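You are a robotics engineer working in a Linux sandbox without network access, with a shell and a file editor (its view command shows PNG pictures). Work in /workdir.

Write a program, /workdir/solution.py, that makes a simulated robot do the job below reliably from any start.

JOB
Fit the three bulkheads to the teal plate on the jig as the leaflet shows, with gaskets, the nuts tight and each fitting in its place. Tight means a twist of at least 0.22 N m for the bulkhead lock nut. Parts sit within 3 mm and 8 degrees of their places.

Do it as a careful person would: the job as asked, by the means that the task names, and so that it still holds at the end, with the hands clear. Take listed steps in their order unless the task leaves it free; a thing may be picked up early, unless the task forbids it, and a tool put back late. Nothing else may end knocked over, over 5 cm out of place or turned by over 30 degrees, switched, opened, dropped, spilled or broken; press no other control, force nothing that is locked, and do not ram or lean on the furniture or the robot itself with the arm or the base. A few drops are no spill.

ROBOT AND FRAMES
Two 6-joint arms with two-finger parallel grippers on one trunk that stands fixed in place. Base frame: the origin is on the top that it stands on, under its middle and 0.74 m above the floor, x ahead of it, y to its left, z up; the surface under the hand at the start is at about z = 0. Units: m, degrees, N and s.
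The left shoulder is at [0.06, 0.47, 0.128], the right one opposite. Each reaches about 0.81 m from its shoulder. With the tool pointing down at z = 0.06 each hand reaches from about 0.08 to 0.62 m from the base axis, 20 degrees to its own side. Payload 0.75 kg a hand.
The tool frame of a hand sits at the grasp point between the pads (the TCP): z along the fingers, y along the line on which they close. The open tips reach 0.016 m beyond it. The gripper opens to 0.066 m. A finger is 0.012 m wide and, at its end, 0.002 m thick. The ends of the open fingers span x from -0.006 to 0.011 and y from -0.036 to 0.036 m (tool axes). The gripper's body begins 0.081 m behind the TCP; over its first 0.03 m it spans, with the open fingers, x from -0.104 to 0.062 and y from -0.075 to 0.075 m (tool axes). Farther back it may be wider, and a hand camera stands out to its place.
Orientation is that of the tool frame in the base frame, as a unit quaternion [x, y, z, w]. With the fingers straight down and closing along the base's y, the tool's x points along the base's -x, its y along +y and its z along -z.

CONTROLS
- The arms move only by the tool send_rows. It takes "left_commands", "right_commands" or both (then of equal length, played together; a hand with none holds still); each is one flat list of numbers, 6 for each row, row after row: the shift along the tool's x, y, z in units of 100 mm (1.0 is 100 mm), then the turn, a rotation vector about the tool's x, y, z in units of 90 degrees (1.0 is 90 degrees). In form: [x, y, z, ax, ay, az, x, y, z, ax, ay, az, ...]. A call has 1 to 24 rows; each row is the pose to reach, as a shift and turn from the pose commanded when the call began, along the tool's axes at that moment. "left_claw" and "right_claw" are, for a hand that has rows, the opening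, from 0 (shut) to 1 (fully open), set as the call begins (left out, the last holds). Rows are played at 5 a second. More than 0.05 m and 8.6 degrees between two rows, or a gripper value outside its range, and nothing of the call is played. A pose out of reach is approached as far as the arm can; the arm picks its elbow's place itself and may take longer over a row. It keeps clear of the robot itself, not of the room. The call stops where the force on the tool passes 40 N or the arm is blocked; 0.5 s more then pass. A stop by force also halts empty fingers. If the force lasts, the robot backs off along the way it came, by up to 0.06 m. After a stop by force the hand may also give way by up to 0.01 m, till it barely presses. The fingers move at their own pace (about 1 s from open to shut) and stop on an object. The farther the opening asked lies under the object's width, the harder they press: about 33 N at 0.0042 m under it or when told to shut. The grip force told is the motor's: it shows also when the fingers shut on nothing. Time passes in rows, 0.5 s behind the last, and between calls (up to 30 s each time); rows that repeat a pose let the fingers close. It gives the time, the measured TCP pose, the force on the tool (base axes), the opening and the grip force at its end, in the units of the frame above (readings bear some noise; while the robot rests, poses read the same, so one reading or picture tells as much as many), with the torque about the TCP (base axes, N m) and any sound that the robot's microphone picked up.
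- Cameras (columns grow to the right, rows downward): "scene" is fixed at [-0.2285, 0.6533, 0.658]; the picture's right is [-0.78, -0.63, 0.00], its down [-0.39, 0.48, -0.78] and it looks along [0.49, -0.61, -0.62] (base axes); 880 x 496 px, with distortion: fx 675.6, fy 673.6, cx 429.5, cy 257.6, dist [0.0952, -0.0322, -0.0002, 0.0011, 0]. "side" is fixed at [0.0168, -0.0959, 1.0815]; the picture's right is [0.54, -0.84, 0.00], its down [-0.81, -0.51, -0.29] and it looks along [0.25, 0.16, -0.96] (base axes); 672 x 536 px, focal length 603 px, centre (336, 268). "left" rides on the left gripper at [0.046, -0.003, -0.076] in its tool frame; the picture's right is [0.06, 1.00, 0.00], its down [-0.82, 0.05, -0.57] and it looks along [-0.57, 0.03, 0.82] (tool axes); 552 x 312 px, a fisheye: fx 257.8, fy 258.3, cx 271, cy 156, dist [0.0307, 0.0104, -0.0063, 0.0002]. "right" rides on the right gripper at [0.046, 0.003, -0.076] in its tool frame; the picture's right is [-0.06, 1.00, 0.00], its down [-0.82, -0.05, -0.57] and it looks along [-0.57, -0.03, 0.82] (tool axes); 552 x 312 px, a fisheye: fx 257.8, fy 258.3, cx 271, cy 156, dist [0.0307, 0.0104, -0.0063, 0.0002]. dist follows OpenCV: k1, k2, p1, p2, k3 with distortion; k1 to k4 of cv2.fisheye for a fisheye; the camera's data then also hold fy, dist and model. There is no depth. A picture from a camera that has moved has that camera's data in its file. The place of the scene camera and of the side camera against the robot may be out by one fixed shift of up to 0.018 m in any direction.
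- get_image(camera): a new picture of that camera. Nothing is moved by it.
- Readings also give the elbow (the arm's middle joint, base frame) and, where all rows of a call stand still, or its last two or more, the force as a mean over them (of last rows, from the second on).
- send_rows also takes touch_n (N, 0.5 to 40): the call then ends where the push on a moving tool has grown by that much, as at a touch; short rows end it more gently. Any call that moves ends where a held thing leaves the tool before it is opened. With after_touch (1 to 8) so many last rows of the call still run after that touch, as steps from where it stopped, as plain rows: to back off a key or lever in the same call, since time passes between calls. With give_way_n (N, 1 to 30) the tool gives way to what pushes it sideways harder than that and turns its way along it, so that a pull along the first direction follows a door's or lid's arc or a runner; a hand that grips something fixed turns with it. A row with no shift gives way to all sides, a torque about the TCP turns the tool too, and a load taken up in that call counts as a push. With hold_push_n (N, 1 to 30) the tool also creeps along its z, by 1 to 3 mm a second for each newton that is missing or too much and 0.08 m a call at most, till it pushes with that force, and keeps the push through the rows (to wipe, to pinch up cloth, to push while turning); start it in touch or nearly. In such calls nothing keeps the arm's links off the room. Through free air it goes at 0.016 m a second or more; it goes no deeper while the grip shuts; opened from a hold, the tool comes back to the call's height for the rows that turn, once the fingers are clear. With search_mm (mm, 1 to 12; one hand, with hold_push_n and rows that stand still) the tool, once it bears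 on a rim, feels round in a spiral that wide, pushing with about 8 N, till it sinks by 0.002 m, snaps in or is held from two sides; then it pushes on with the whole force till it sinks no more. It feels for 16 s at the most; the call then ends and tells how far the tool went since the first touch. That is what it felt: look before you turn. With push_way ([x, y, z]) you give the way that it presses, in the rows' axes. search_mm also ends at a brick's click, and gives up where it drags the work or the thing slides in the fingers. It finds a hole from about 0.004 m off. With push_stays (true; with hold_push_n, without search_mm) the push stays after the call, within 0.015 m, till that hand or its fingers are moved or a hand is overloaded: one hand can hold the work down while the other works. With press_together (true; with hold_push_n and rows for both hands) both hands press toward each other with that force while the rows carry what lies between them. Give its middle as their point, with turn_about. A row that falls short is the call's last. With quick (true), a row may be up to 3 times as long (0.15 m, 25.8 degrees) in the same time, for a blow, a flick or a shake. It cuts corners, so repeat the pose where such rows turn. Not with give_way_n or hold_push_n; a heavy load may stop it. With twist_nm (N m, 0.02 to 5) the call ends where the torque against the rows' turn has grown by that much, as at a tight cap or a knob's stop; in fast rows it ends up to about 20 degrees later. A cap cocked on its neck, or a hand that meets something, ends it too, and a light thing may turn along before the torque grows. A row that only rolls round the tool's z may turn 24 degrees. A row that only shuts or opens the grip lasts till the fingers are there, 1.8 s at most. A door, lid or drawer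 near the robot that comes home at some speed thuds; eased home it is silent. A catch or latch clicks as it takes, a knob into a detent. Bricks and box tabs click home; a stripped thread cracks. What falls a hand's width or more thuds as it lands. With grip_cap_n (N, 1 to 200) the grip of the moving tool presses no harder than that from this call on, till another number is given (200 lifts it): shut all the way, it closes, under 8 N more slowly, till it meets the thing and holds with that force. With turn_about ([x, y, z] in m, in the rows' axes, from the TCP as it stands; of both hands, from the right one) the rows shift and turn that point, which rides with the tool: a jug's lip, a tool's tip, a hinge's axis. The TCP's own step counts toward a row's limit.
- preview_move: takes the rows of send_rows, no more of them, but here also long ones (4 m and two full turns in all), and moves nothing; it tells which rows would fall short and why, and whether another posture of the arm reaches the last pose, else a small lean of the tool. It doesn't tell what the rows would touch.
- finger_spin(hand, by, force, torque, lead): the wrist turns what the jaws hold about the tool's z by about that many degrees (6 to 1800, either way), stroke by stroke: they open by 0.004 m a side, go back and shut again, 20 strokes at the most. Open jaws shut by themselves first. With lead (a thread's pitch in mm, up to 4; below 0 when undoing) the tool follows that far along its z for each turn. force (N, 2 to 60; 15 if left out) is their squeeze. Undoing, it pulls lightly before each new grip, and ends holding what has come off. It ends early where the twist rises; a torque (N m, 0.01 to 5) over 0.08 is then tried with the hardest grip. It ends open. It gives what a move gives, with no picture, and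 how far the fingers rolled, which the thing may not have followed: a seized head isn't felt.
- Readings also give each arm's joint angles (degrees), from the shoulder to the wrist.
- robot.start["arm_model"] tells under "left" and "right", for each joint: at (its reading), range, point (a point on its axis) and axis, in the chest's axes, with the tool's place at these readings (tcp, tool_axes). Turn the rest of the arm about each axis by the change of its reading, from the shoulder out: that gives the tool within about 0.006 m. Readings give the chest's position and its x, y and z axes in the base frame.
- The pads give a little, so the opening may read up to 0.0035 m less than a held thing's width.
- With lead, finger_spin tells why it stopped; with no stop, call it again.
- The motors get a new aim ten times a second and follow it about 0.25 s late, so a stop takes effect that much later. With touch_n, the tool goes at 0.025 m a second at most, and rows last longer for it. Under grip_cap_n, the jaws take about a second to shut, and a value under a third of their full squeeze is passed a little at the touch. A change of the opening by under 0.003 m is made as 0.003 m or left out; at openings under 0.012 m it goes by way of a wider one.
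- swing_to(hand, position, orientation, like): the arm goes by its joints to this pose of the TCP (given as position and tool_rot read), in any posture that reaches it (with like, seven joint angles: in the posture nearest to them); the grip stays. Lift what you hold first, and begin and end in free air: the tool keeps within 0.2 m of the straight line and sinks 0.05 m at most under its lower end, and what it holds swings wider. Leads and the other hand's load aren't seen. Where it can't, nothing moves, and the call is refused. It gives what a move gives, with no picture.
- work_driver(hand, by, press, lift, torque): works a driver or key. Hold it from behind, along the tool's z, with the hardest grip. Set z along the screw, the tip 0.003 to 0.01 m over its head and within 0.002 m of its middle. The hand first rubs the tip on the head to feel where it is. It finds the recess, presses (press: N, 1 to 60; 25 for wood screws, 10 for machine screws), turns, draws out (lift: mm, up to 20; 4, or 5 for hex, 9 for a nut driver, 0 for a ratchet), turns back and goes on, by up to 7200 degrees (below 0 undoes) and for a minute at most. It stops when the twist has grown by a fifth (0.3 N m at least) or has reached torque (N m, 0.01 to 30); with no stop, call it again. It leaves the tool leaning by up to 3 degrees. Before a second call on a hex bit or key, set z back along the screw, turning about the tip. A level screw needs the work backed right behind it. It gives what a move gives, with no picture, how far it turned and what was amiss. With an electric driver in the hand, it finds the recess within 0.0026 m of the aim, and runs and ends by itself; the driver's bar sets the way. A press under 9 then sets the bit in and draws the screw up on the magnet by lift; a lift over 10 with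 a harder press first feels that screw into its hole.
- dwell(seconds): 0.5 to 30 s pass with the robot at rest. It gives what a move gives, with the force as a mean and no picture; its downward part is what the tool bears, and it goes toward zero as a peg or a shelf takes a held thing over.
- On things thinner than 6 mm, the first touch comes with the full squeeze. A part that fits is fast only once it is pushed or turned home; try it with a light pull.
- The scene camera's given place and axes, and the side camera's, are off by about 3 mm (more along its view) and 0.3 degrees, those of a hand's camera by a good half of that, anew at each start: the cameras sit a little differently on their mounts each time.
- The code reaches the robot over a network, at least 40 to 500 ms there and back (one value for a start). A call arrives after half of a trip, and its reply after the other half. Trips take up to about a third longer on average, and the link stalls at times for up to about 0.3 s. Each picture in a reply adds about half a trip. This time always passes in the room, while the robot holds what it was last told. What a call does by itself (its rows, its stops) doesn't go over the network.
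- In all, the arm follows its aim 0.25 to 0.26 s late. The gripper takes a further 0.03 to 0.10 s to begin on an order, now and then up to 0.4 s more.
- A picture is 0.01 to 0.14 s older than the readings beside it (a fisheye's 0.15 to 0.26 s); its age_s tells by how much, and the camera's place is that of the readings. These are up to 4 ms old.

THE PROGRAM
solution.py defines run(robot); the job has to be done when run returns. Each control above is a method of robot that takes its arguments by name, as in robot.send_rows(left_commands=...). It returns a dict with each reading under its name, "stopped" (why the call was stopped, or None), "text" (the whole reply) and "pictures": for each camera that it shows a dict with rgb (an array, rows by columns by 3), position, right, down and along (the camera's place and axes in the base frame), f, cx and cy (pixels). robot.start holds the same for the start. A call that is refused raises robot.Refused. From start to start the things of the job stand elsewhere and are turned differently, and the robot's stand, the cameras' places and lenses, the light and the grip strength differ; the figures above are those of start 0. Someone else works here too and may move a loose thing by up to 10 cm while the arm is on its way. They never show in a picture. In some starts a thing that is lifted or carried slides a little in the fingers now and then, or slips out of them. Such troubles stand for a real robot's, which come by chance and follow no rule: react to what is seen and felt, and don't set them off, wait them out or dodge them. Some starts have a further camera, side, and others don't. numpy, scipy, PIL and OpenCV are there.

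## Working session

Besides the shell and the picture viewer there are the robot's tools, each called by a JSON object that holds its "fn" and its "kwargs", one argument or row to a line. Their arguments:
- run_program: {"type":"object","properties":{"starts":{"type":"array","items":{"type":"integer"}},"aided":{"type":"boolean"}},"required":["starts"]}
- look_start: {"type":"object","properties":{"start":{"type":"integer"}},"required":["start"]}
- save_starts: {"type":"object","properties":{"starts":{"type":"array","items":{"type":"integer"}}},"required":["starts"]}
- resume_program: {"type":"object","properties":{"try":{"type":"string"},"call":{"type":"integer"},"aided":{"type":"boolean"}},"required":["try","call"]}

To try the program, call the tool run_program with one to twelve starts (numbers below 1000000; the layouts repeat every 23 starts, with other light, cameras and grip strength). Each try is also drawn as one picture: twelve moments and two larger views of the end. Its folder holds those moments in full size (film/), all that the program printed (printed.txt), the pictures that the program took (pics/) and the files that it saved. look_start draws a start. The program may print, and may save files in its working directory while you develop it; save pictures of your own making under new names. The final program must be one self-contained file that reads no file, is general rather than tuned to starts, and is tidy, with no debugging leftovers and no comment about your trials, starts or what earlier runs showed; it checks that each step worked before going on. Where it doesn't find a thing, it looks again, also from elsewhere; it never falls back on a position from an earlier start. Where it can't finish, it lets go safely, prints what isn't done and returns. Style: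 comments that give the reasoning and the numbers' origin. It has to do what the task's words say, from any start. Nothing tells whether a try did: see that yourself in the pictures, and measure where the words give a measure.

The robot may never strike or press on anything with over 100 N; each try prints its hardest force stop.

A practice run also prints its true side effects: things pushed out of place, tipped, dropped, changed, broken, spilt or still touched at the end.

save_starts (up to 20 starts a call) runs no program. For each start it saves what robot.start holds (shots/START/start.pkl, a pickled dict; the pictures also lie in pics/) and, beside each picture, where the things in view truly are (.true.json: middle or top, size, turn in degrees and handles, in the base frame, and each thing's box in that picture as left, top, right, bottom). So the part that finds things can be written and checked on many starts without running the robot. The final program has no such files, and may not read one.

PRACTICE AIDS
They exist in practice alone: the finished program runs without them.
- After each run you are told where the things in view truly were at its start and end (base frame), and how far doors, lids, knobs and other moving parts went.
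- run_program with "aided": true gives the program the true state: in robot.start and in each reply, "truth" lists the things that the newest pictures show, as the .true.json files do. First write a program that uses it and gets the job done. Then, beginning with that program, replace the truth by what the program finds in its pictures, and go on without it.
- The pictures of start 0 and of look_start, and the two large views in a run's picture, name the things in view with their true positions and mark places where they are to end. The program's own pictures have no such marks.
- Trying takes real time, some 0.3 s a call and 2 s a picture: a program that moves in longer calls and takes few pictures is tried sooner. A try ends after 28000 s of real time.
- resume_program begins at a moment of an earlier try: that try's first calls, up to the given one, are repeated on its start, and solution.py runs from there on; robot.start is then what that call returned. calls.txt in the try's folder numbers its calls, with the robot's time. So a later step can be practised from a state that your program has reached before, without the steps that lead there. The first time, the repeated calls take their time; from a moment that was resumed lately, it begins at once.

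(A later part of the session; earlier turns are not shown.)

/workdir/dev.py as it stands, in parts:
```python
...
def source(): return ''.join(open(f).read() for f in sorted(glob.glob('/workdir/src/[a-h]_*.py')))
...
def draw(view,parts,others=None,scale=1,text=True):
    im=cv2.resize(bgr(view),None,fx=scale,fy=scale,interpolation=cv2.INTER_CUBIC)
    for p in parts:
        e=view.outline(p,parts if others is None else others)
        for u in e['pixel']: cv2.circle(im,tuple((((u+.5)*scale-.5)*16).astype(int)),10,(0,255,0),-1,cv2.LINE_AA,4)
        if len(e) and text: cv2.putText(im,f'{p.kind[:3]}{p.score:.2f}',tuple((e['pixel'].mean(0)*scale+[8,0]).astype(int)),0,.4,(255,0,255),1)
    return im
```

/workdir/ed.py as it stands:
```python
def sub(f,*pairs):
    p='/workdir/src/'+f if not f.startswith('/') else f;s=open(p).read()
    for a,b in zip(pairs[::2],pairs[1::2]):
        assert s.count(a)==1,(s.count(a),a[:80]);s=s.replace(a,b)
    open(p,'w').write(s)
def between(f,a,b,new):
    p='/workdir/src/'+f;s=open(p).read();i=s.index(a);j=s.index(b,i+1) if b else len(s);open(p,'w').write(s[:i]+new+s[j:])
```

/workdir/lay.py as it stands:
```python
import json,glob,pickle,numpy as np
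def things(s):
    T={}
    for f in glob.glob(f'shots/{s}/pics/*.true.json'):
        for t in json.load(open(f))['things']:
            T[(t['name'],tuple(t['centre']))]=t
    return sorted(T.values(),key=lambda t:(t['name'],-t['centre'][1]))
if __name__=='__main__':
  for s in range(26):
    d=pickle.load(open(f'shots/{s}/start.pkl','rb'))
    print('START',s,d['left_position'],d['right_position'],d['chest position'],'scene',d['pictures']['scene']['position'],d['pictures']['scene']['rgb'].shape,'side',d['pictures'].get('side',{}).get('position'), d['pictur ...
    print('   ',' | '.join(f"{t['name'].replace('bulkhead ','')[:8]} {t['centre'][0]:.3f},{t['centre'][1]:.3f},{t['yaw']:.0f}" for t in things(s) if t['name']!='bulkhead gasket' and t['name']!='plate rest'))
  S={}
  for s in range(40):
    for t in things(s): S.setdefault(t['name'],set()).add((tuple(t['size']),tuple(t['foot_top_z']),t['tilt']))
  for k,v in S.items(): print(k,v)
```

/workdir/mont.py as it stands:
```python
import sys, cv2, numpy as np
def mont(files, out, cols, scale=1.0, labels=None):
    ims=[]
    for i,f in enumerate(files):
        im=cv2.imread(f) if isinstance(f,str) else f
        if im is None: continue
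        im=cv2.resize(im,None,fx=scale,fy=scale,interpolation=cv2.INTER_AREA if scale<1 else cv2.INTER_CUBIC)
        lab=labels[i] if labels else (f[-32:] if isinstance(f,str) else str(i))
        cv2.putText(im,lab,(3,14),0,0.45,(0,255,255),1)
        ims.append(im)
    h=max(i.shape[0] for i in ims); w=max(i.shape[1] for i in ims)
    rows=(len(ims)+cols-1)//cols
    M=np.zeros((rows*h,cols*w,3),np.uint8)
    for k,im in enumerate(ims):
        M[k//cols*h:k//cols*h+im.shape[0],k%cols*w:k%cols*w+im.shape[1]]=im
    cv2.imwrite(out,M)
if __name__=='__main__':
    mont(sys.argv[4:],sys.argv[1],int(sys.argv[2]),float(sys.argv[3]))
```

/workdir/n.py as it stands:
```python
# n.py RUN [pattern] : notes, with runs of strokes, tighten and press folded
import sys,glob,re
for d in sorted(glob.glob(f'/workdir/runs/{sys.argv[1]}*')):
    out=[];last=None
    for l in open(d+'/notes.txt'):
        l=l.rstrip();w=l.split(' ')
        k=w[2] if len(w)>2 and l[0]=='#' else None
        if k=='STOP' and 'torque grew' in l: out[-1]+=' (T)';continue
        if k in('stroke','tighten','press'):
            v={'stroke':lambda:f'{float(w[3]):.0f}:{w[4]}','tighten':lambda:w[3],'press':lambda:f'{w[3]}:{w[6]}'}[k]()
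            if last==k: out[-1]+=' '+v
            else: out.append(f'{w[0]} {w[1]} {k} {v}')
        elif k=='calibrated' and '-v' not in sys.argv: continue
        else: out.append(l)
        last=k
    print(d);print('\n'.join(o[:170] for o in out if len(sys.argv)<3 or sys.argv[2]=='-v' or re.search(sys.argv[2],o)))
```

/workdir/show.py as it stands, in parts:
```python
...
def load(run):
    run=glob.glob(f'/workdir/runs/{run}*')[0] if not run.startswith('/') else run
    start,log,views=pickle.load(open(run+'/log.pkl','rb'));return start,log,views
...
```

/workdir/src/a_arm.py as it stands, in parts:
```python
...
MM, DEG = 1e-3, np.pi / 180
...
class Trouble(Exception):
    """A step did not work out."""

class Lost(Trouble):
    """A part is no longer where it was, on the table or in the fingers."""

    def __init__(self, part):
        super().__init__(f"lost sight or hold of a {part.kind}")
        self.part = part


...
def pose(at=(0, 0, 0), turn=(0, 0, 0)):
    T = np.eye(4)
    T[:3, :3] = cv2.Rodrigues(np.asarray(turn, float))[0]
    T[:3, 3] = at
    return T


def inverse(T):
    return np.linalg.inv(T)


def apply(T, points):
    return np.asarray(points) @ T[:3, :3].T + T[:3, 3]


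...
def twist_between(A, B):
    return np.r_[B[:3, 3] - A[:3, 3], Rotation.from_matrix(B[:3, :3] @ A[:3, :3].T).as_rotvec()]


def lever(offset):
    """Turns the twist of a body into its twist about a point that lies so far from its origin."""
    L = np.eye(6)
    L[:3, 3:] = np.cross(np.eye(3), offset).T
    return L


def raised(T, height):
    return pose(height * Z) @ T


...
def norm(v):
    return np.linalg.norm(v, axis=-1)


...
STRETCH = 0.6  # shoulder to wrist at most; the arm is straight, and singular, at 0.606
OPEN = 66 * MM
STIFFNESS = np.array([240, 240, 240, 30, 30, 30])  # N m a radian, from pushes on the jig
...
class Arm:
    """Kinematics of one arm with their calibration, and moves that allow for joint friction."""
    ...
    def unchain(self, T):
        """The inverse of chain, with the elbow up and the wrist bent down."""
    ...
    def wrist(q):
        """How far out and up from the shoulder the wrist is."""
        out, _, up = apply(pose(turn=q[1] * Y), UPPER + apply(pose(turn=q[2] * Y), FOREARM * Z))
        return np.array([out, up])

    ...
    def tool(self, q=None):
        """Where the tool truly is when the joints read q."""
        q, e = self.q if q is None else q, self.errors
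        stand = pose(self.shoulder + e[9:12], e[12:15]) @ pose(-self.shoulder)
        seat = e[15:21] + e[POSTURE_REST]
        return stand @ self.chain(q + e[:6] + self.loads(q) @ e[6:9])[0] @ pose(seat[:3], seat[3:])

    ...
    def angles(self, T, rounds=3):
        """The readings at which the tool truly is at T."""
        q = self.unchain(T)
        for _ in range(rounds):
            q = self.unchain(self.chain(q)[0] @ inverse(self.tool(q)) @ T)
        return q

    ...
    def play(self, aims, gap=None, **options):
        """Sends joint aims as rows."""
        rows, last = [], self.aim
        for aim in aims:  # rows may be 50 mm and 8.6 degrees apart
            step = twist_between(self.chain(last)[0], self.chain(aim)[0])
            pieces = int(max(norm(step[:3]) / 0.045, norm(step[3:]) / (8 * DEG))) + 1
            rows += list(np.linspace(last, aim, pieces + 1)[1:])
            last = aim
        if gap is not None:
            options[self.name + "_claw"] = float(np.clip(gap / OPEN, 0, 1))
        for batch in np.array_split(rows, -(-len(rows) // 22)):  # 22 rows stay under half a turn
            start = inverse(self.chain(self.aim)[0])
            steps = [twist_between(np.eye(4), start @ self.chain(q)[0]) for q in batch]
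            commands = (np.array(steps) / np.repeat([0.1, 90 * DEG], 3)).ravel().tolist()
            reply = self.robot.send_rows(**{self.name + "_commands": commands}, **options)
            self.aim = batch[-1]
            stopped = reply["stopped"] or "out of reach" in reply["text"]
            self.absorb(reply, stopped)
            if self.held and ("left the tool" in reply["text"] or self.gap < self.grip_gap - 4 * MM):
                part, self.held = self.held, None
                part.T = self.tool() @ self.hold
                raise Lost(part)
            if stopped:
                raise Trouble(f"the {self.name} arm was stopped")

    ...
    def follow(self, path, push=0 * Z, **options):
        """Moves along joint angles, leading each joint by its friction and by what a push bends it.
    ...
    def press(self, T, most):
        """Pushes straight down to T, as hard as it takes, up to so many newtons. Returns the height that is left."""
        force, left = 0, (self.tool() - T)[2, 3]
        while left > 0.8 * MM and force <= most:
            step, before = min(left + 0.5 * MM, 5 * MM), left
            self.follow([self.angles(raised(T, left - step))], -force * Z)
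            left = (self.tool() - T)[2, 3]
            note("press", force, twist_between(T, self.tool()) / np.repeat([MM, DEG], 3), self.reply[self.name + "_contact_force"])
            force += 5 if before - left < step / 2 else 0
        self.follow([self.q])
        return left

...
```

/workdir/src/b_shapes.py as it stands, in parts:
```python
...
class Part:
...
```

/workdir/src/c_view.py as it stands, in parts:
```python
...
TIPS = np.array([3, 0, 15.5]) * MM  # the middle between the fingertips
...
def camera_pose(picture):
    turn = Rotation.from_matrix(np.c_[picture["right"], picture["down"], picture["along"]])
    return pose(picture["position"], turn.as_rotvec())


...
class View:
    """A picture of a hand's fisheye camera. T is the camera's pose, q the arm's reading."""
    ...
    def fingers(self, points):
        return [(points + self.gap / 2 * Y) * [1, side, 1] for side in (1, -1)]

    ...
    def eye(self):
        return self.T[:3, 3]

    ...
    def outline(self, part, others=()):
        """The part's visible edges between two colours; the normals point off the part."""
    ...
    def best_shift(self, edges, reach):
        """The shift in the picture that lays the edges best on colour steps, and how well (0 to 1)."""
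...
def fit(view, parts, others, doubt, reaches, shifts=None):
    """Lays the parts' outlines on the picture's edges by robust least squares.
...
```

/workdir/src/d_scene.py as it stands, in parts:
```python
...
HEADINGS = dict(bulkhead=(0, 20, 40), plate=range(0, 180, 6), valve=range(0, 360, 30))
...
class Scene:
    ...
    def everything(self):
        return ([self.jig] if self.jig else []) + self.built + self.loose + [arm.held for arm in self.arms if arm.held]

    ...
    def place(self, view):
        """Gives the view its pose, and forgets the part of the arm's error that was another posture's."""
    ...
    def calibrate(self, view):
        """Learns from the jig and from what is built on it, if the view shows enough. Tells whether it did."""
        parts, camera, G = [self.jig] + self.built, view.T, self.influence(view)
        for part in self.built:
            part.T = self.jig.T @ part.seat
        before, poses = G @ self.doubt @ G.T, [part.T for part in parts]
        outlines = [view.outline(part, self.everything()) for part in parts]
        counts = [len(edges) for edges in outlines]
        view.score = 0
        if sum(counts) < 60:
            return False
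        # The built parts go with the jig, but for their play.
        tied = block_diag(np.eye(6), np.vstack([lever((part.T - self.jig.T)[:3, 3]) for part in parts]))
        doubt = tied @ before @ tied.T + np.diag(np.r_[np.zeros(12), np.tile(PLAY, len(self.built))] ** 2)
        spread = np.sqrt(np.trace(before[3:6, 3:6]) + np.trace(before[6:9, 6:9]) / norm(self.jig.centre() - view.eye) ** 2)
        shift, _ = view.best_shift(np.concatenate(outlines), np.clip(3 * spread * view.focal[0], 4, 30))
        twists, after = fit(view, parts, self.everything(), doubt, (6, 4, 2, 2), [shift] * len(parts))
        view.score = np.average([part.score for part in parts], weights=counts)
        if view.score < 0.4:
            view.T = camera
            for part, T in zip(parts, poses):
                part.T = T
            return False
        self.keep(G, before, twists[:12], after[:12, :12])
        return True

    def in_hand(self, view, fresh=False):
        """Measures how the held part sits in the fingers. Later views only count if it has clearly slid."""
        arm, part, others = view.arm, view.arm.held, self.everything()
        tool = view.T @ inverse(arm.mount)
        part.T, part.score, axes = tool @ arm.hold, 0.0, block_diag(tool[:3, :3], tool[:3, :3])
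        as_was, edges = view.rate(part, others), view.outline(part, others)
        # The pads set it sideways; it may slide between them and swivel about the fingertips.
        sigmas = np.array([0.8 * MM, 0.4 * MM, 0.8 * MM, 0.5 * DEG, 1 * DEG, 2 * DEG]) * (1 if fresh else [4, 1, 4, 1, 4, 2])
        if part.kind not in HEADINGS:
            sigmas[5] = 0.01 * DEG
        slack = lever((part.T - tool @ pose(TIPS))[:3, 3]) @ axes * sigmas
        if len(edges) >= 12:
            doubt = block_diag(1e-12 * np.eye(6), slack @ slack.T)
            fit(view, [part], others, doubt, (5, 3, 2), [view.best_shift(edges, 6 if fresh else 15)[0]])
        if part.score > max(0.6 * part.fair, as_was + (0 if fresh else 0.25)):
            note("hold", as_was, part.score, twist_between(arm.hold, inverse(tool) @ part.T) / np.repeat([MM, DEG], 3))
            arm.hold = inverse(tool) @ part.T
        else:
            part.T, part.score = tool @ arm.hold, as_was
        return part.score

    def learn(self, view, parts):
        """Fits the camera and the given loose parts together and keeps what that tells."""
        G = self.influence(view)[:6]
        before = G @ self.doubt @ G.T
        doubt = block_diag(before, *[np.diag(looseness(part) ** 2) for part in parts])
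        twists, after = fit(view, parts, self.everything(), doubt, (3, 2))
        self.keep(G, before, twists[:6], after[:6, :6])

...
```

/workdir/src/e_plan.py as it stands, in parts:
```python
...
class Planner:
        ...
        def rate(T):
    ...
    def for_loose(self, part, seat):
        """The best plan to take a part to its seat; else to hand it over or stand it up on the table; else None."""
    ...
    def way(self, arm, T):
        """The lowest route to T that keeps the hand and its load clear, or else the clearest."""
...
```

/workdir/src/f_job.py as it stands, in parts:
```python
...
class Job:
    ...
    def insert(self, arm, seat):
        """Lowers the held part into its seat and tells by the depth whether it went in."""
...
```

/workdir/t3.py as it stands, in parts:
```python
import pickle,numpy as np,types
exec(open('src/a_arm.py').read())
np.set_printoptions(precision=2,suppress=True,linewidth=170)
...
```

```bash
cd /workdir && cat > t18.py <<'E'
import pickle,sys,glob,numpy as np
from dev import *
exec(source())
rows=[]
for run in sorted(glob.glob('runs/0[12][0-9]*')):
    try: start,log,views=pickle.load(open(run+'/log.pkl','rb'))
    except Exception as e: continue
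    prev={}
    for name,k,r in log:
        if isinstance(r,str) or name=='get_image': continue
        for h in('left','right'):
            p=np.array(r[h+'_position']);c=np.array(k.get(h+'_commands',[1]*6)).reshape(-1,6)
            if h in prev and abs(c[-1,:3]).max()<.01 and len(c)<6 and not r['stopped'] and h+'_claw' not in k:
                q=np.delete(r[h+'_joint angles'],2)*DEG;rows.append((run[5:],h,norm(Arm.wrist(q))*1e3,q[2]/DEG,*(p-prev[h])*1e3))
            prev[h]=p
    del log
import collections
G=collections.defaultdict(list)
for r in rows: G[int(r[2]//10*10) if r[2]>500 else int(r[2]//50*50)].append(r[3:])
for k in sorted(G): a=np.array(G[k]);print(k,len(a),'elbow',a[:,0].mean().round(),'rms',np.sqrt((a[:,1:]**2).mean(0)).round(1))
E
python t18.py; python n.py 027_start9 | cut -c1-150 | grep -v 'closely\|hold\|at seat' | tail -n +60 | head -100
```

```text
150 3 elbow 153.0 rms [0.7 1.3 0.5]
200 8 elbow 146.0 rms [0.5 0.9 0.2]
250 8 elbow 135.0 rms [1.1 1.3 0.6]
300 2 elbow 123.0 rms [0.6 1.5 0.2]
350 37 elbow 111.0 rms [0.7 0.8 0.8]
400 442 elbow 100.0 rms [0.7 0.7 1.2]
450 116 elbow 88.0 rms [0.8 0.9 0.9]
500 59 elbow 79.0 rms [0.6 0.7 1.1]
510 53 elbow 75.0 rms [0.7 1.  1.3]
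520 7 elbow 70.0 rms [0.6 1.4 0.5]
530 29 elbow 66.0 rms [1.2 0.8 0.8]
540 29 elbow 63.0 rms [1.  0.6 1.4]
550 4 elbow 58.0 rms [0.4 0.7 0.6]
560 63 elbow 52.0 rms [0.6 0.6 2.3]
570 1 elbow 50.0 rms [0.7 0.9 0.1]
580 211 elbow 41.0 rms [0.9 0.8 2.1]
590 71 elbow 35.0 rms [1.  0.9 1.9]
#243 p56 == plate 1
#243 p56 take plate left True 1.95 [0.253 0.408 0.020] h-79/l0 [0.212 0.053 0.030] h-89/l0
#252 p58 gripped plate 57.20 33.10 [-0.6 -0.4 0.7]
#260 p61 line up 0 0.85 [0.1 0.3 -18.7 -0.3 0.1 -0.1]
#264 p62 line up 0 0.85 [0.3 -0.1 0.6 -0.1 0.0 0.3]
#265 p62 press 0:18.3 0:12.5 0:5.6 0:0.4
#269 p62 inserted 0.41
#274 p63 placed plate 0.97 [-0.3 0.4 0.2 -0.1 0.0 -0.3]
#274 p63 TRUE plate [0.207, 0.051, 0.034] tilt 0 yaw -90.0
#274 p63 == nut 0
#274 p63 take nut right False 1.93 [0.385 -0.164 0.000] h45/l0 [0.105 -0.045 0.000] h15/l0
#285 p65 gripped nut 39.00 32.60 [-0.3 0.4 0.8]
#292 p67 press 0:6.4 0:6.0
#294 p67 set down 0.98
#296 p67 take nut left True 1.92 [0.105 -0.045 0.000] h-60/l0 [0.211 0.138 0.038] h-59/l0
#311 p69 gripped nut 39.80 32.50 [-0.4 -0.3 0.7]
#316 p71 line up 0.87 0.67 [0.0 -0.6 -21.3 0.1 0.0 0.1]
#328 p72 line up 0.86 0.67 [-0.1 0.1 -0.5 -0.3 0.2 0.1]
#329 p72 press 0:12.1 0:9.8
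#331 p72 inserted 9.82
#334 p72 stroke 169:0.10 339:0.04 508:-0.01 678:0.02 847:0.13 1016:0.11 (T) 1095:-0.14
#354 p72 tighten 0.15 0.32 0.32 0.39
#362 p73 placed nut 0.93 [0.1 0.1 0.2 -0.1 0.2 0.0]
#362 p73 TRUE nut [0.208, 0.135, 0.045] tilt 0 yaw -101.0
#362 p73 == nut 1
#362 p73 take nut right True 1.90 [0.119 -0.217 0.000] h75/l0 [0.212 0.053 0.038] h76/l0
#371 p75 gripped nut 38.70 32.70 [0.0 -0.3 -0.2]
#376 p77 line up 0.69 0.81 [0.1 0.0 -32.2 -0.9 0.3 -0.5]
#390 p78 line up 0.88 0.81 [0.7 2.0 1.5 0.1 0.1 -0.1]
#403 p79 line up 0.85 0.81 [0.4 0.5 0.4 0.2 -0.2 -0.3]
#416 p80 line up 0.88 0.81 [0.4 1.5 2.9 0.1 -0.1 -0.1]
#422 p81 line up 0.88 0.81 [0.2 0.1 1.4 -0.1 0.0 -0.1]
#423 p81 press 0:6.6 0:6.1
#425 p81 inserted 6.09
#431 p81 stroke 170:0.05 339:0.13 509:0.09 678:0.06 848:0.08 1017:0.05 (T) 1108:-0.18
#495 p81 tighten 0.40
#500 p82 placed nut 0.92 [0.2 0.0 1.1 -0.2 -0.5 -0.0]
#500 p82 TRUE nut [0.208, 0.05, 0.045] tilt 0 yaw 3.0
#500 p82 == nut 2
#500 p82 take nut right True 1.96 [0.364 -0.361 0.000] h15/l0 [0.213 -0.032 0.038] h76/l0
#509 p84 gripped nut 39.00 32.90 [-0.2 -0.1 0.6]
#515 p86 line up 0.73 0.71 [0.7 -1.4 -20.7 -0.0 0.2 -0.5]
#524 p87 line up 0.76 0.71 [-0.2 0.1 0.0 -0.1 0.2 0.1]
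#525 p87 press 0:10.9 0:9.7
#527 p87 inserted 9.74
#531 p87 stroke 170:0.00 339:0.08 509:0.07 679:0.07 849:0.09 1018:0.04 1188:0.03 (T) 1278:-0.12
#561 p87 tighten 0.31 0.38
#567 p88 placed nut 0.87 [0.4 -0.1 1.2 -0.3 -0.4 0.0]
#567 p88 TRUE nut [0.208, -0.035, 0.045] tilt 0 yaw -158.0
#567 p88 == barb 2
#567 p88 take barb left True 1.92 [0.270 0.324 -0.005] h-30/l0 [0.213 -0.032 0.032] h-74/l0
#571 p89 LOST barb [0.270 0.324 0.032]
#571 p89 take barb right True 1.84 [0.419 -0.035 -0.003] h15/l0 [0.213 -0.032 0.032] h76/l0
#577 p91 LOST barb [0.414 -0.043 0.029]
#577 p91 take barb left True 1.92 [0.235 0.491 -0.008] h-0/l0 [0.213 -0.032 0.032] h-74/l0
#581 p92 LOST barb [0.235 0.491 0.028]
#586 p94 seen ['barb'] 2
#593 p97 seen ['barb'] 2
#634 p115 seen [] 3
#634 p115 take barb right True 1.85 [0.419 -0.046 -0.006] h45/l0 [0.213 -0.033 0.032] h76/l0
#643 p117 gripped barb 17.20 33.20 [-0.2 -0.3 -0.4]
#647 p119 line up 0.80 0.90 [-0.0 1.4 -26.1 -0.6 0.3 -0.2]
#654 p120 line up 0.87 0.90 [0.1 -0.8 0.4 -0.2 0.2 -0.1]
#659 p121 line up 0.86 0.90 [-0.4 -0.0 -0.3 -0.0 0.3 -0.2]
#660 p121 press 0:19.8 0:14.7 0:10.1 0:6.1 0:0.8 0:-0.3
#666 p121 inserted -0.27
#667 p121 press 0:2.7 5:2.8 10:2.8 15:2.6 20:2.6
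#672 p121 firmly -0.39
#676 p122 placed barb 0.83 [-0.1 0.6 0.8 1.9 0.3 0.0]
#676 p122 TRUE barb [0.208, -0.034, 0.069] tilt 0 yaw -140.0
#676 p122 == pipe 1
#676 p122 take pipe right True 1.86 [0.256 -0.216 0.010] h45/l0 [0.212 0.052 0.032] h-29/l0
#683 p124 gripped pipe 26.00 32.70 [0.8 -0.1 0.6]
#688 p126 line up 0.83 0.72 [2.3 1.4 -21.5 0.0 0.2 -0.2]
#699 p127 line up 0.82 0.72 [-0.6 -1.2 -0.1 -0.3 0.2 -0.2]
#707 p128 line up 0.81 0.72 [-1.1 -0.9 -1.1 -0.0 0.4 0.0]
#715 p129 line up 0.80 0.72 [0.5 0.8 0.3 -0.2 0.1 -0.1]
#723 p130 line up 0.83 0.72 [-0.3 -0.5 -0.8 0.1 0.1 0.2]
#724 p130 press 0:21.3 0:19.4 5:7.9 5:1.5 5:1.6
#729 p130 inserted 1.65
#730 p130 press 0:5.2 5:4.9 10:5.0 15:4.9 20:4.6
#735 p130 firmly 1.56
#739 p131 placed pipe 0.72 [-0.1 -0.2 0.2 -0.6 -0.1 -0.0]
#739 p131 TRUE pipe [0.208, 0.05, 0.08] tilt 0 yaw -130.0
#739 p131 == valve 0
#739 p131 take valve right False 0.57 [0.208 -0.290 0.029] h-177/l36 [0.105 -0.045 0.000] h120/l55
#747 p133 gripped valve 28.10 33.10 [-0.6 -0.8 -0.2]
#755 p135 press 0:-0.5
#756 p135 set down -5.54
#758 p135 take valve left True 1.91 [0.105 -0.045 0.000] h-90/l0 [0.211 0.137 0.032] h-29/l0
#765 p136 LOST valve [0.101 -0.038 0.044]
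#772 p138 seen [] 1
#772 p138 TROUBLE found no valve that can be taken
#812 p156 seen [] 2
#812 p156 TROUBLE found no valve that can be taken
#812 p156 TROUBLE found no valve that can be taken
#851 p174 seen ['valve'] 0
#892 p192 seen ['valve'] 0
#934 p210 seen [] 1
#934 p210 TROUBLE found no valve that can be taken
```

```bash
cd /workdir && grep -A14 '== valve' runs/027_start9/notes.txt | cut -c1-150; python show.py 027_start9 132,133,134,135,136,137 1 3 - g
```

```text
#739 p131 == valve 0
#739 p131 take valve right False 0.57 [0.208 -0.290 0.029] h-177/l36 [0.105 -0.045 0.000] h120/l55
#742 p132 closely ('valve', np.float64(0.71)) [-1.2 -2.8 2.7]
#744 p133 closely ('valve', np.float64(0.6)) [-0.9 -0.3 -0.7]
#747 p133 gripped valve 28.10 33.10 [-0.6 -0.8 -0.2]
#749 p134 hold 0.17 0.41 [0.3 0.4 0.3 0.0 -0.1 0.2]
#755 p135 press 0 [-0.0 -0.6 -0.5 -0.3 -0.1 0.2] [0.4 -0.5 -2.3]
#756 p135 set down -5.54
#758 p135 take valve left True 1.91 [0.105 -0.045 0.000] h-90/l0 [0.211 0.137 0.032] h-29/l0
#765 p136 closely
#765 p136 LOST valve [0.101 -0.038 0.044]
#772 p138 seen [] 1
#772 p138 TROUBLE found no valve that can be taken
#812 p156 seen [] 2
#812 p156 TROUBLE found no valve that can be takenTraceback (most recent call last):
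  File "/workdir/show.py", line 21, in <module>
    start,log,views=load(sys.argv[1]);ims=[];sc=float(sys.argv[3]) if len(sys.argv)>3 else 1
                    ~~~~^^^^^^^^^^^^^
  File "/workdir/show.py", line 6, in load
    start,log,views=pickle.load(open(run+'/log.pkl','rb'));return start,log,views
                    ~~~~~~~~~~~^^^^^^^^^^^^^^^^^^^^^^^^^^^
EOFError: Ran out of input
```

View /workdir/v/a.png

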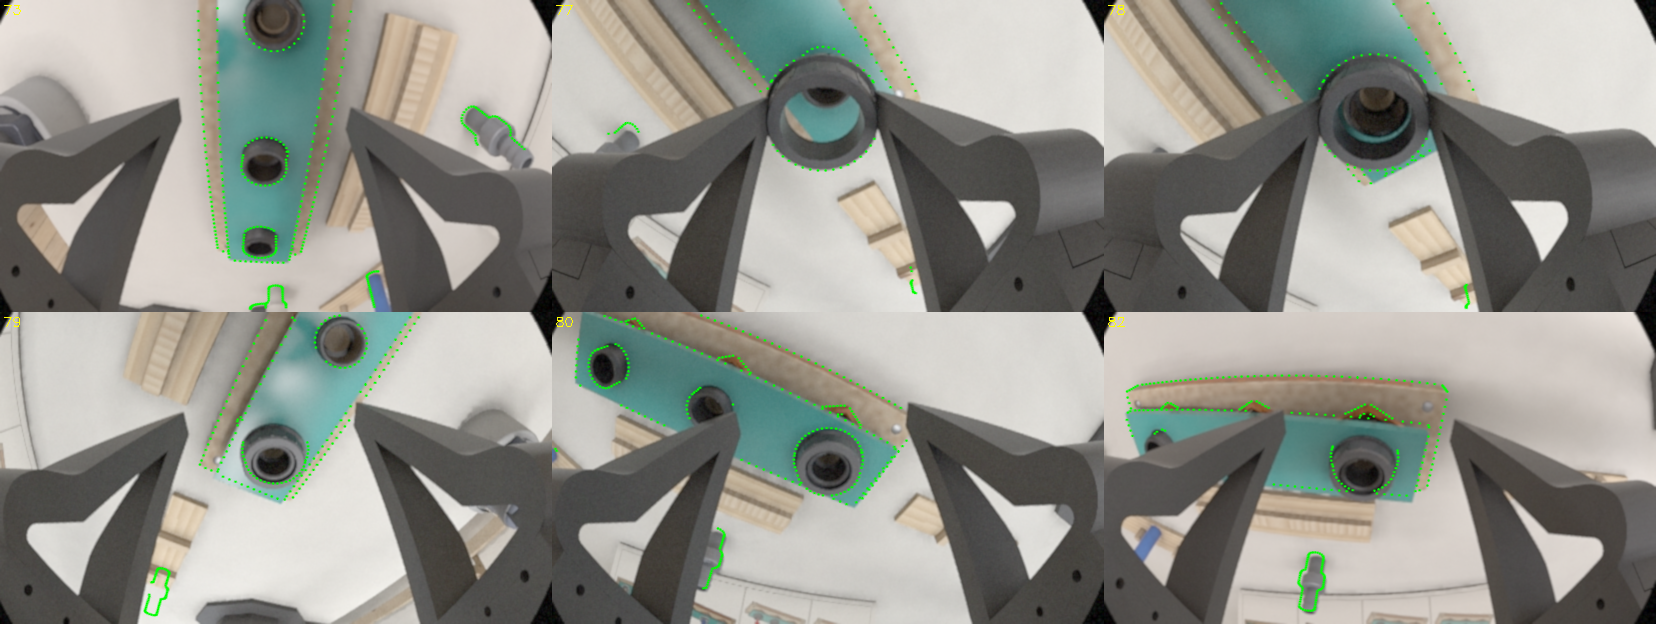

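```bash
cd /workdir && ls runs/027_start9/pics | sed -n '1,12p' | tr '\n' ' '; ls runs/027_start9/pics | grep -E '^(74|75|76|77)' | tr '\n' ' '; cat mont.py; cat replay.py | head -30
```

```text
000_left.json 000_left.png 000_right.json 000_right.png 000_scene.json 000_scene.png 000_side.json 000_side.png 007_left.json 007_left.png 010_left.json 010_left.png 742_right.json 742_right.png 746_right.json 746_right.png 757_right.json 757_right.png 765_right.json 765_right.png 773_right.json 773_right.png import sys, cv2, numpy as np
def mont(files, out, cols, scale=1.0, labels=None):
    ims=[]
    for i,f in enumerate(files):
        im=cv2.imread(f) if isinstance(f,str) else f
        if im is None: continue
        im=cv2.resize(im,None,fx=scale,fy=scale,interpolation=cv2.INTER_AREA if scale<1 else cv2.INTER_CUBIC)
        lab=labels[i] if labels else (f[-32:] if isinstance(f,str) else str(i))
        cv2.putText(im,lab,(3,14),0,0.45,(0,255,255),1)
        ims.append(im)
    h=max(i.shape[0] for i in ims); w=max(i.shape[1] for i in ims)
    rows=(len(ims)+cols-1)//cols
    M=np.zeros((rows*h,cols*w,3),np.uint8)
    for k,im in enumerate(ims):
        M[k//cols*h:k//cols*h+im.shape[0],k%cols*w:k%cols*w+im.shape[1]]=im
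    cv2.imwrite(out,M)
if __name__=='__main__':
    mont(sys.argv[4:],sys.argv[1],int(sys.argv[2]),float(sys.argv[3]))
# replay.py RUN xN : runs the present code against the recorded replies as long as the calls agree in kind
from dev import *
import os
run=glob.glob(f'/workdir/runs/{sys.argv[1]}*')[0];start,log,_=pickle.load(open(run+'/log.pkl','rb'))
code=source()+open('/workdir/src/x_dev.py').read()+open(f'/workdir/src/{sys.argv[2]}.py').read()
os.makedirs('/tmp/rp',exist_ok=True);os.chdir('/tmp/rp');open('sol.py','w').write(code);exec(compile(code,'/tmp/rp/sol.py','exec'))
class Refused(Exception): pass
class Fake:
    def __init__(s): s.start=start;s.i=0;s.Refused=Refused
    def __getattr__(s,name):
        def call(**k):
            if s.i>=len(log) or log[s.i][0]!=name: raise SystemExit(f'diverged at {s.i}')
            s.i+=1;r=log[s.i-1][2]
            if isinstance(r,str): raise Refused(r)
            return r
        return call
try: run(Fake())
except SystemExit as e: print(e);dump(types.SimpleNamespace(start=start))
```

```bash
cd /workdir && cat > raw.py <<'E'
# raw.py RUN idx,idx [scale] [cols] : the program's pictures by their number in the notes
import sys,glob,os,cv2,numpy as np
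from mont import mont
def files(run): return sorted([f for f in glob.glob(run+'/pics/*.png') if not os.path.basename(f).startswith('000')],key=lambda f:int(os.path.basename(f).split('_')[0]))
if __name__=='__main__':
    F=files(glob.glob(f'runs/{sys.argv[1]}*')[0]);idx=[int(i) for i in sys.argv[2].split(',')]
    mont([(255*(cv2.imread(F[i])/255)**.7).astype(np.uint8) for i in idx],'v/a.png',int(sys.argv[4]) if sys.argv[4:] else 3,float(sys.argv[3]) if sys.argv[3:] else 1,[str(i) for i in idx])
E
python raw.py 027_start9 132,133,134,135,136,137
```

```text
(no output)
```

View /workdir/v/a.png

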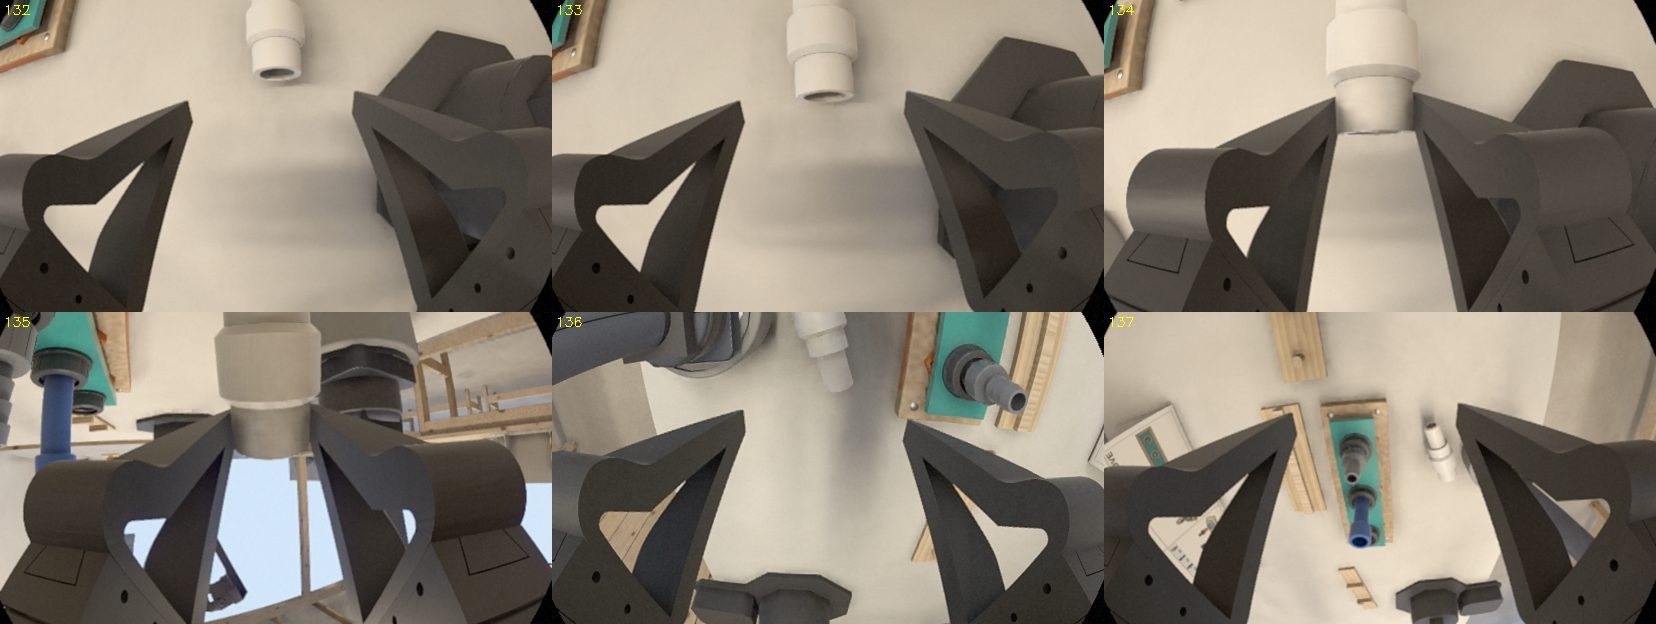

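```bash
cd /workdir && cat runs/027_start9/pics/742_right.json | tr -d '\n ' | cut -c1-700; echo; python - <<'E'
import raw,glob
F=raw.files('runs/027_start9');print(F[132:137])
E
sed -n '747,760p' runs/027_start9/calls.txt; python raw.py 027_start9 134,135 1.5 2
```

```text
{"position":[0.2209,-0.2513,0.2094],"right":[-0.6232,0.7818,-0.0178],"down":[0.6627,0.5401,0.5188],"along":[0.4152,0.3117,-0.8547],"f":257.8,"cx":271.0,"cy":156.0,"fy":258.3,"dist":[0.0307,0.0104,-0.0063,0.0002],"model":"fisheye","age_s":0.21}

['runs/027_start9/pics/801_right.png', 'runs/027_start9/pics/803_right.png', 'runs/027_start9/pics/808_right.png', 'runs/027_start9/pics/812_right.png', 'runs/027_start9/pics/824_left.png']
747 1267.5 s send_rows
748 1269.4 s send_rows
749 1269.5 s get_image
750 1270.8 s send_rows
751 1275.0 s send_rows
752 1278.9 s send_rows
753 1279.0 s get_image
754 1280.6 s send_rows
755 1281.8 s send_rows
756 1282.9 s send_rows
757 1284.3 s send_rows
758 1286.2 s send_rows
759 1287.5 s send_rows
760 1291.3 s send_rows
```

View /workdir/v/a.png

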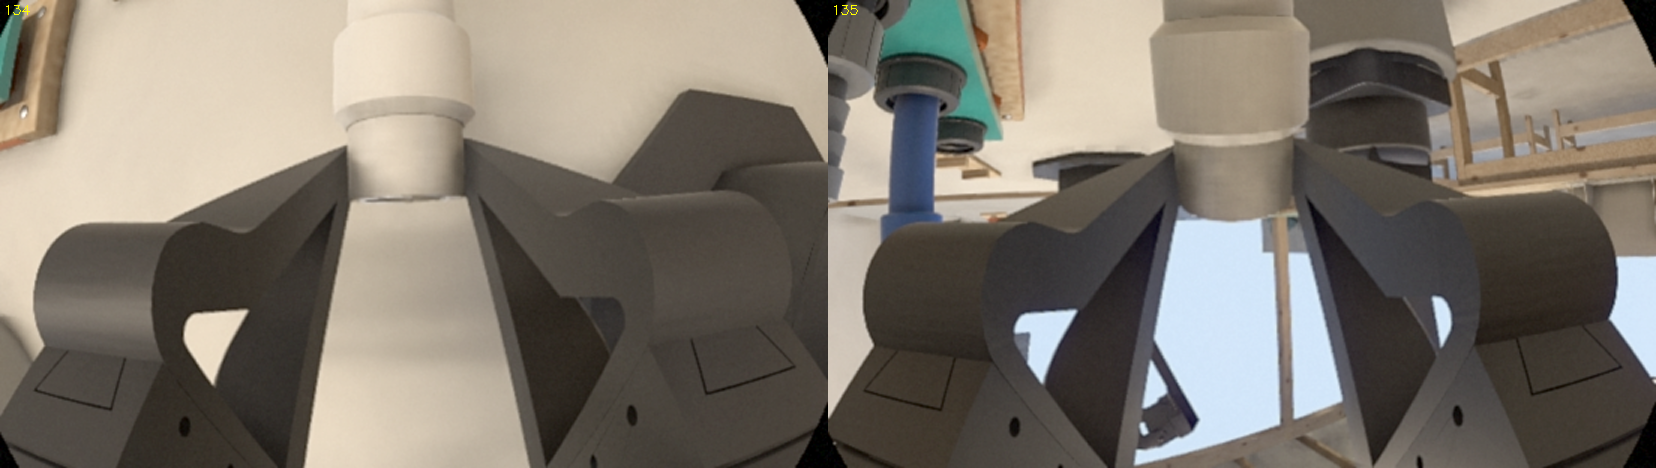

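```bash
cd /workdir && cat > ck.py <<'E'
from dev import *
exec(source())
def note(*a): pass
def restore(run,call,start=None):
    run=glob.glob(f'runs/{run}*')[0];st=pickle.load(open(f'{run}/ck{call}.pkl','rb'))
    s=pickle.load(open('shots/1/start.pkl','rb'));job=Job(types.SimpleNamespace(start=s))
    def P(d):
        if d: p=Part(d['kind'],d['T']);vars(p).update(d);return p
    for a,d in zip(job.arms,st['arms']):
        for k,v in d.items():
            if k not in('held','parked'): setattr(a,k,v)
        a.held=P(d['held'])
    S=job.scene;S.jig=P(st['jig']);S.loose=[P(d) for d in st['loose']];S.built=[P(d) for d in st['built']]
    S.leaflet,S.votes,S.doubt,job.planner.ridge=st['leaflet'],st['votes'].astype(float),st['doubt'],st['ridge']
    return job
E
python - <<'E'
from ck import *
job=restore('027_start9',739);S,P=job.scene,job.planner;p=[p for p in S.loose if p.kind=='valve'][0]
plan=P.for_loose(p,S.jig.T@pose([-.085,0,.032],-90*DEG*Z));a=plan.arm
a.q=a.angles(raised(p.T@plan.grip,.03));a.hold=inverse(plan.grip);a.held=p;S.loose.remove(p)
r=P.way(a,raised(plan.goal,.025)@plan.grip)
print([round(apply(a.tool(q)@a.hold,p.cloud)[:,2].min()*1e3) for leg in r for q in leg])
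E
python n.py 027_start15 | cut -c1-160 | grep -v 'at seat' | awk '/== nut 0/{f=1} f||/STOP|LOST|TROUBLE/' | grep -v 'closely'
```

```text
[40, 70, 98, 113, 110, 105, 100, 92, 83, 73, 64, 55, 48, 43, 40, 38, 35, 36, 39, 44, 51, 61, 71, 83, 95, 106, 116, 126, 134, 141, 146, 150, 140, 123, 103, 86, 73, 67, 46, 25]
#321 p66 == nut 0
#321 p66 take nut right True 1.89 [0.407 -0.172 0.000] h45/l0 [0.203 0.032 0.038] h75/l0
#329 p68 gripped nut 39.40 33.00 [0.1 -0.3 1.0]
#331 p69 hold 0.44 0.86 [0.2 -0.0 0.4 0.1 -0.8 0.0]
#334 p70 line up 0 0.83 [1.5 -0.4 -20.4 0.1 -0.1 0.1]
#342 p71 line up 0 0.83 [-0.0 0.1 0.8 0.3 -0.1 -0.1]
#343 p71 press 0:10.7 0:6.5 0:6.3
#346 p71 inserted 6.25
#348 p71 stroke 169:0.09 339:0.03 508:0.06 678:0.04 848:0.06 1018:0.09 (T) 1093:-0.11
#382 p71 tighten 0.21 0.25 0.29 0.32 0.32 0.28 0.38
#393 p72 placed nut 0.89 [0.0 -0.0 0.3 -0.1 -0.7 -0.0]
#393 p72 TRUE nut [0.208, 0.035, 0.045] tilt 0 yaw 105.0
#393 p72 == nut 1
#393 p72 take nut right True 1.97 [0.149 -0.348 0.000] h60/l0 [0.202 -0.053 0.038] h75/l0
#402 p74 gripped nut 38.70 33.30 [-1.0 -0.1 0.6]
#404 p75 hold 0.67 0.89 [0.2 -0.1 0.1 0.0 -0.7 0.0]
#407 p76 line up 0.71 0.71 [-1.5 -1.6 -21.5 -0.0 0.0 -0.0]
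#411 p77 line up 0.84 0.71 [0.1 0.6 0.1 0.4 -0.1 -0.1]
#415 p78 line up 0.86 0.71 [0.1 0.3 -0.5 0.4 -0.0 -0.2]
#416 p78 press 0:12.0 0:7.9 0:6.6
#419 p78 inserted 6.56
#422 p78 stroke 169:0.13 339:0.03 509:0.09 678:0.02 848:0.02 1017:0.10 (T) 1108:-0.21
#461 p78 tighten 0.30 0.32 0.35 0.37
#470 p79 placed nut 0.89 [0.6 -0.4 1.3 -0.2 -1.9 0.2]
#470 p79 TRUE nut [0.208, -0.05, 0.045] tilt 0 yaw -101.0
#470 p79 == nut 2
#470 p79 take nut right True 1.98 [0.446 -0.443 0.000] h0/l0 [0.202 -0.138 0.038] h60/l0
#479 p81 gripped nut 39.70 32.90 [0.2 -0.2 -0.4]
#481 p82 hold 0.24 0.83 [0.7 0.1 0.2 0.0 -0.8 -0.0]
#484 p83 line up 0.85 0.67 [-0.8 -0.7 -20.8 0.2 -0.1 0.2]
#493 p84 line up 0.87 0.67 [-0.0 0.5 0.7 -0.1 -0.2 -0.0]
#494 p84 press 0:10.1 0:6.8 0:5.8
#497 p84 inserted 5.78
#500 p84 stroke 169:0.12 339:0.09 508:0.09 677:0.06 846:0.03 1016:0.12 (T) 1097:-0.21
#539 p84 tighten 0.34 0.33 0.32 0.41
#548 p85 placed nut 0.83 [0.1 -0.3 0.8 -0.2 -0.8 -0.0]
#548 p85 TRUE nut [0.208, -0.135, 0.045] tilt 0 yaw -9.0
#548 p85 == barb 2
#548 p85 take barb left False 1.59 [0.417 0.005 -0.004] h-45/l15 [0.105 0.000 0.000] h-105/l15
#568 p87 gripped barb 17.00 32.80 [0.7 -1.1 1.0]
#570 p88 hold 0.53 0.77 [0.2 0.8 0.4 -0.6 0.6 0.0]
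#575 p89 press 0:6.1 0:5.1
#577 p89 set down 0.12
#579 p89 take barb right True 1.91 [0.390 -0.060 0.000] h45/l0 [0.202 -0.138 0.032] h60/l0
#592 p91 gripped barb 14.90 33.20 [-0.4 0.8 -0.1]
#594 p92 hold 0.40 0.85 [-0.5 -0.3 -0.3 0.1 0.4 -0.0]
#597 p93 line up 0.86 0.75 [-0.7 0.0 -19.0 0.2 -0.0 -0.0]
#601 p94 line up 0.82 0.75 [0.2 -0.1 0.2 0.3 -0.1 0.1]
#602 p94 press 0:20.1 0:14.9 0:10.4 0:5.1 0:0.6
#607 p94 inserted 0.60
#608 p94 press 0:2.4 5:2.3 10:2.2 15:2.0 20:1.9
#613 p94 firmly -1.11
#617 p95 placed barb 0.62 [-0.1 0.1 -0.2 1.0 -0.3 0.0]
#617 p95 TRUE barb [0.208, -0.135, 0.069] tilt 0 yaw 60.0
#617 p95 == pipe 1
#617 p95 take pipe right False 0.59 [0.334 -0.255 0.012] h154/l33 [0.390 -0.060 0.000] h-60/l55
#626 p97 gripped pipe 26.00 32.20 [-0.1 -0.6 0.8]
#628 p98 hold 0.26 0.88 [-0.6 1.2 -0.2 -1.3 0.1 -0.0]
#635 p99 press 0:4.6 0:4.5
#637 p99 set down -0.54
#639 p99 take pipe right True 1.89 [0.390 -0.060 0.000] h45/l0 [0.202 -0.053 0.032] h75/l0
#649 p101 gripped pipe 27.60 33.10 [0.7 -0.1 -0.8]
#651 p102 hold 0.67 0.94 [-0.4 0.5 0.4 -0.3 -0.4 -0.0]
#653 p103 line up 0.85 0.60 [1.8 1.9 -19.9 0.2 -0.0 -0.2]
#657 p104 line up 0.81 0.60 [-0.1 -0.1 0.4 0.0 0.0 -0.2]
#658 p104 press 0:19.2 0:15.5 0:11.2 0:6.3 0:1.1 0:1.7 5:0.6
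#665 p104 inserted 0.55
#666 p104 press 0:3.5 5:3.4 10:3.4 15:1.4 15:1.7 20:1.3
#672 p104 firmly -1.72
#676 p105 placed pipe 0.63 [0.6 -0.2 1.1 0.1 -1.1 -0.0]
#676 p105 TRUE pipe [0.208, -0.05, 0.08] tilt 0 yaw 86.0
#676 p105 == valve 0
#676 p105 take valve right True 1.90 [0.135 -0.189 0.006] h13/l0 [0.203 0.032 0.032] h30/l0
#684 p107 gripped valve 27.30 33.00 [-0.5 0.4 -1.2]
#686 p108 hold 0.48 0.53 [0.4 -0.6 0.0 0.3 0.2 0.6]
#689 p109 line up 0.77 0.39 [-0.8 0.8 -17.9 0.4 -0.1 -0.0]
#698 p110 line up 0.77 0.39 [0.5 -0.1 -0.0 0.1 -0.5 0.0]
#699 p110 press 0:18.9 0:12.0 0:9.1 0:6.0 0:4.6 5:0.2
#705 p110 inserted 0.22
#706 p110 press 0:3.3 5:3.2 10:3.1 15:3.1
#710 p110 STOP send_rows stopped in row 3 (right hand): the force on the tool passed its limit at 40 N (the readings are from after the stop); the commanded pos
#710 p110 TROUBLE the right arm was stopped
#712 p111 line up 0.75 0.40 [-0.6 -1.9 -32.4 -1.2 0.3 0.1]
#726 p112 line up 0.74 0.40 [-0.6 -2.2 -5.3 -0.5 0.1 -0.2]
#739 p113 line up 0.73 0.40 [-0.7 -1.6 -5.3 -0.4 0.3 0.1]
#752 p114 line up 0.77 0.40 [-0.7 -1.6 -3.6 -0.6 0.2 0.3]
#765 p115 line up 0.73 0.40 [-0.4 0.0 -3.4 -0.2 0.1 -0.0]
#766 p115 press 0:27.6 5:20.4 5:17.2 5:9.8 5:7.7
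#771 p115 inserted 7.71
#772 p115 press 0:9.3 0:6.5 0:9.9 5:4.8 5:3.4 10:3.4 15:3.2 20:3.2
#780 p115 firmly 0.23
#786 p116 placed valve 0.62 [0.6 0.5 1.5 0.8 -1.4 7.5]
#789 p117 placed valve 0.61 [-0.3 -0.1 2.9 0.9 0.8 2.7]
#789 p117 TRUE valve [0.2, 0.034, 0.076] tilt 0 yaw -83.0
```

```bash
cd /workdir && python - <<'E'
from ed import *
sub('a_arm.py','''class Lost(Trouble):''','''class Stopped(Trouble):
    """The robot ended a move early."""


class Lost(Trouble):''','raise Trouble(f"the {self.name} arm was stopped")','raise Stopped(f"the {self.name} arm was stopped")',
'''            self.follow([self.angles(raised(T, left - step))], -force * Z)
''','''            try:
                self.follow([self.angles(raised(T, left - step))], -force * Z)
            except Stopped:  # friction shows as force, so the 40 N stop may come early; it goes no farther then
                return min(left, (self.tool() - T)[2, 3])
''',
'''OPEN = 66''','''STEADY = 0.555  # beyond this the hand wobbles by 2 mm and more, as the elbow is nearly straight
OPEN = 66''')
sub('d_scene.py','if sum(counts) < 60:','if sum(counts) < 30:')
between('d_scene.py','    def in_hand(self','    def learn(self','''    def in_hand(self, view, fresh=False):
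        """Measures how the held part sits in the fingers. Later views only count if it has clearly slid."""
        arm, part, others = view.arm, view.arm.held, self.everything()
        tool = view.T @ inverse(arm.mount)
        part.T, axes = tool @ arm.hold, block_diag(tool[:3, :3], tool[:3, :3])
        as_was = view.rate(part, others)
        # The pads set it sideways; it may slide between them and swivel about the fingertips.
        sigmas = np.array([0.8 * MM, 0.4 * MM, 0.8 * MM, 0.5 * DEG, 1 * DEG, 2 * DEG]) * (1 if fresh else [4, 1, 4, 1, 4, 2])
        if part.kind not in HEADINGS:
            sigmas[5] = 0.01 * DEG
        tries = [(as_was, arm.hold)]
        for swivel in (0, -12, 12, -24, 24, -36, 36):
            part.T = tool @ pose(TIPS, swivel * DEG * Y) @ pose(-TIPS) @ arm.hold
            edges, slack = view.outline(part, others), lever((part.T - tool @ pose(TIPS))[:3, 3]) @ axes * sigmas * (2 if swivel and fresh else 1)
            if len(edges) >= 12 and tries[0][0] < part.fair + 0.15 * (swivel == 0) + fresh * (swivel == 0):
                doubt = block_diag(1e-12 * np.eye(6), slack @ slack.T)
                fit(view, [part], others, doubt, (5, 3, 2), [view.best_shift(edges, 6 if fresh else 15)[0]])
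                note("try", swivel, part.score)
                if part.score > max(0.6 * part.fair, tries[0][0] + (0 if fresh and not swivel else 0.2)):
                    tries.insert(len(tries) if swivel else 0, (part.score, inverse(tool) @ part.T))
        part.score, hold = max(tries, key=lambda entry: entry[0])
        if hold is not arm.hold:
            note("hold", as_was, part.score, twist_between(arm.hold, hold) / np.repeat([MM, DEG], 3))
        arm.hold, part.T = hold, tool @ hold

''')
E
cat > t19.py <<'E'
from ck import *
import raw,json
def note(*a): print('   ',*[np.round(x,2) if not isinstance(x,str) else x for x in a])
def pic(f):
    d=json.load(open(f[:-4]+'.json'));d['rgb']=cv2.imread(f)[...,::-1].copy();return d
job=restore('027_start9',739);S,P=job.scene,job.planner;p=[p for p in S.loose if p.kind=='valve'][0]
plan=P.for_loose(p,S.jig.T@pose([-.085,0,.032],-90*DEG*Z));a=plan.arm
a.hold=inverse(plan.grip);a.held=p;S.loose.remove(p);a.gap=.028;F=raw.files('runs/027_start9');ims=[]
for i,fresh in((134,True),(135,False)):
    d=pic(F[i]);v=View(d,a,a.unchain(camera_pose(d)@inverse(a.given_mount)),a.mount);S.place(v);S.in_hand(v,fresh);ims.append(draw(v,[p,S.jig]+S.built,scale=1.5,text=False))
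    print(p.T[:3,3],np.arccos(p.T[2,2])/DEG)
mont(ims,'v/a.png',2)
E
python t19.py
```

```text
[ 0.21 -0.29  0.06] 87.5626397976383
[ 0.13 -0.08  0.03] 32.926446647764635
```

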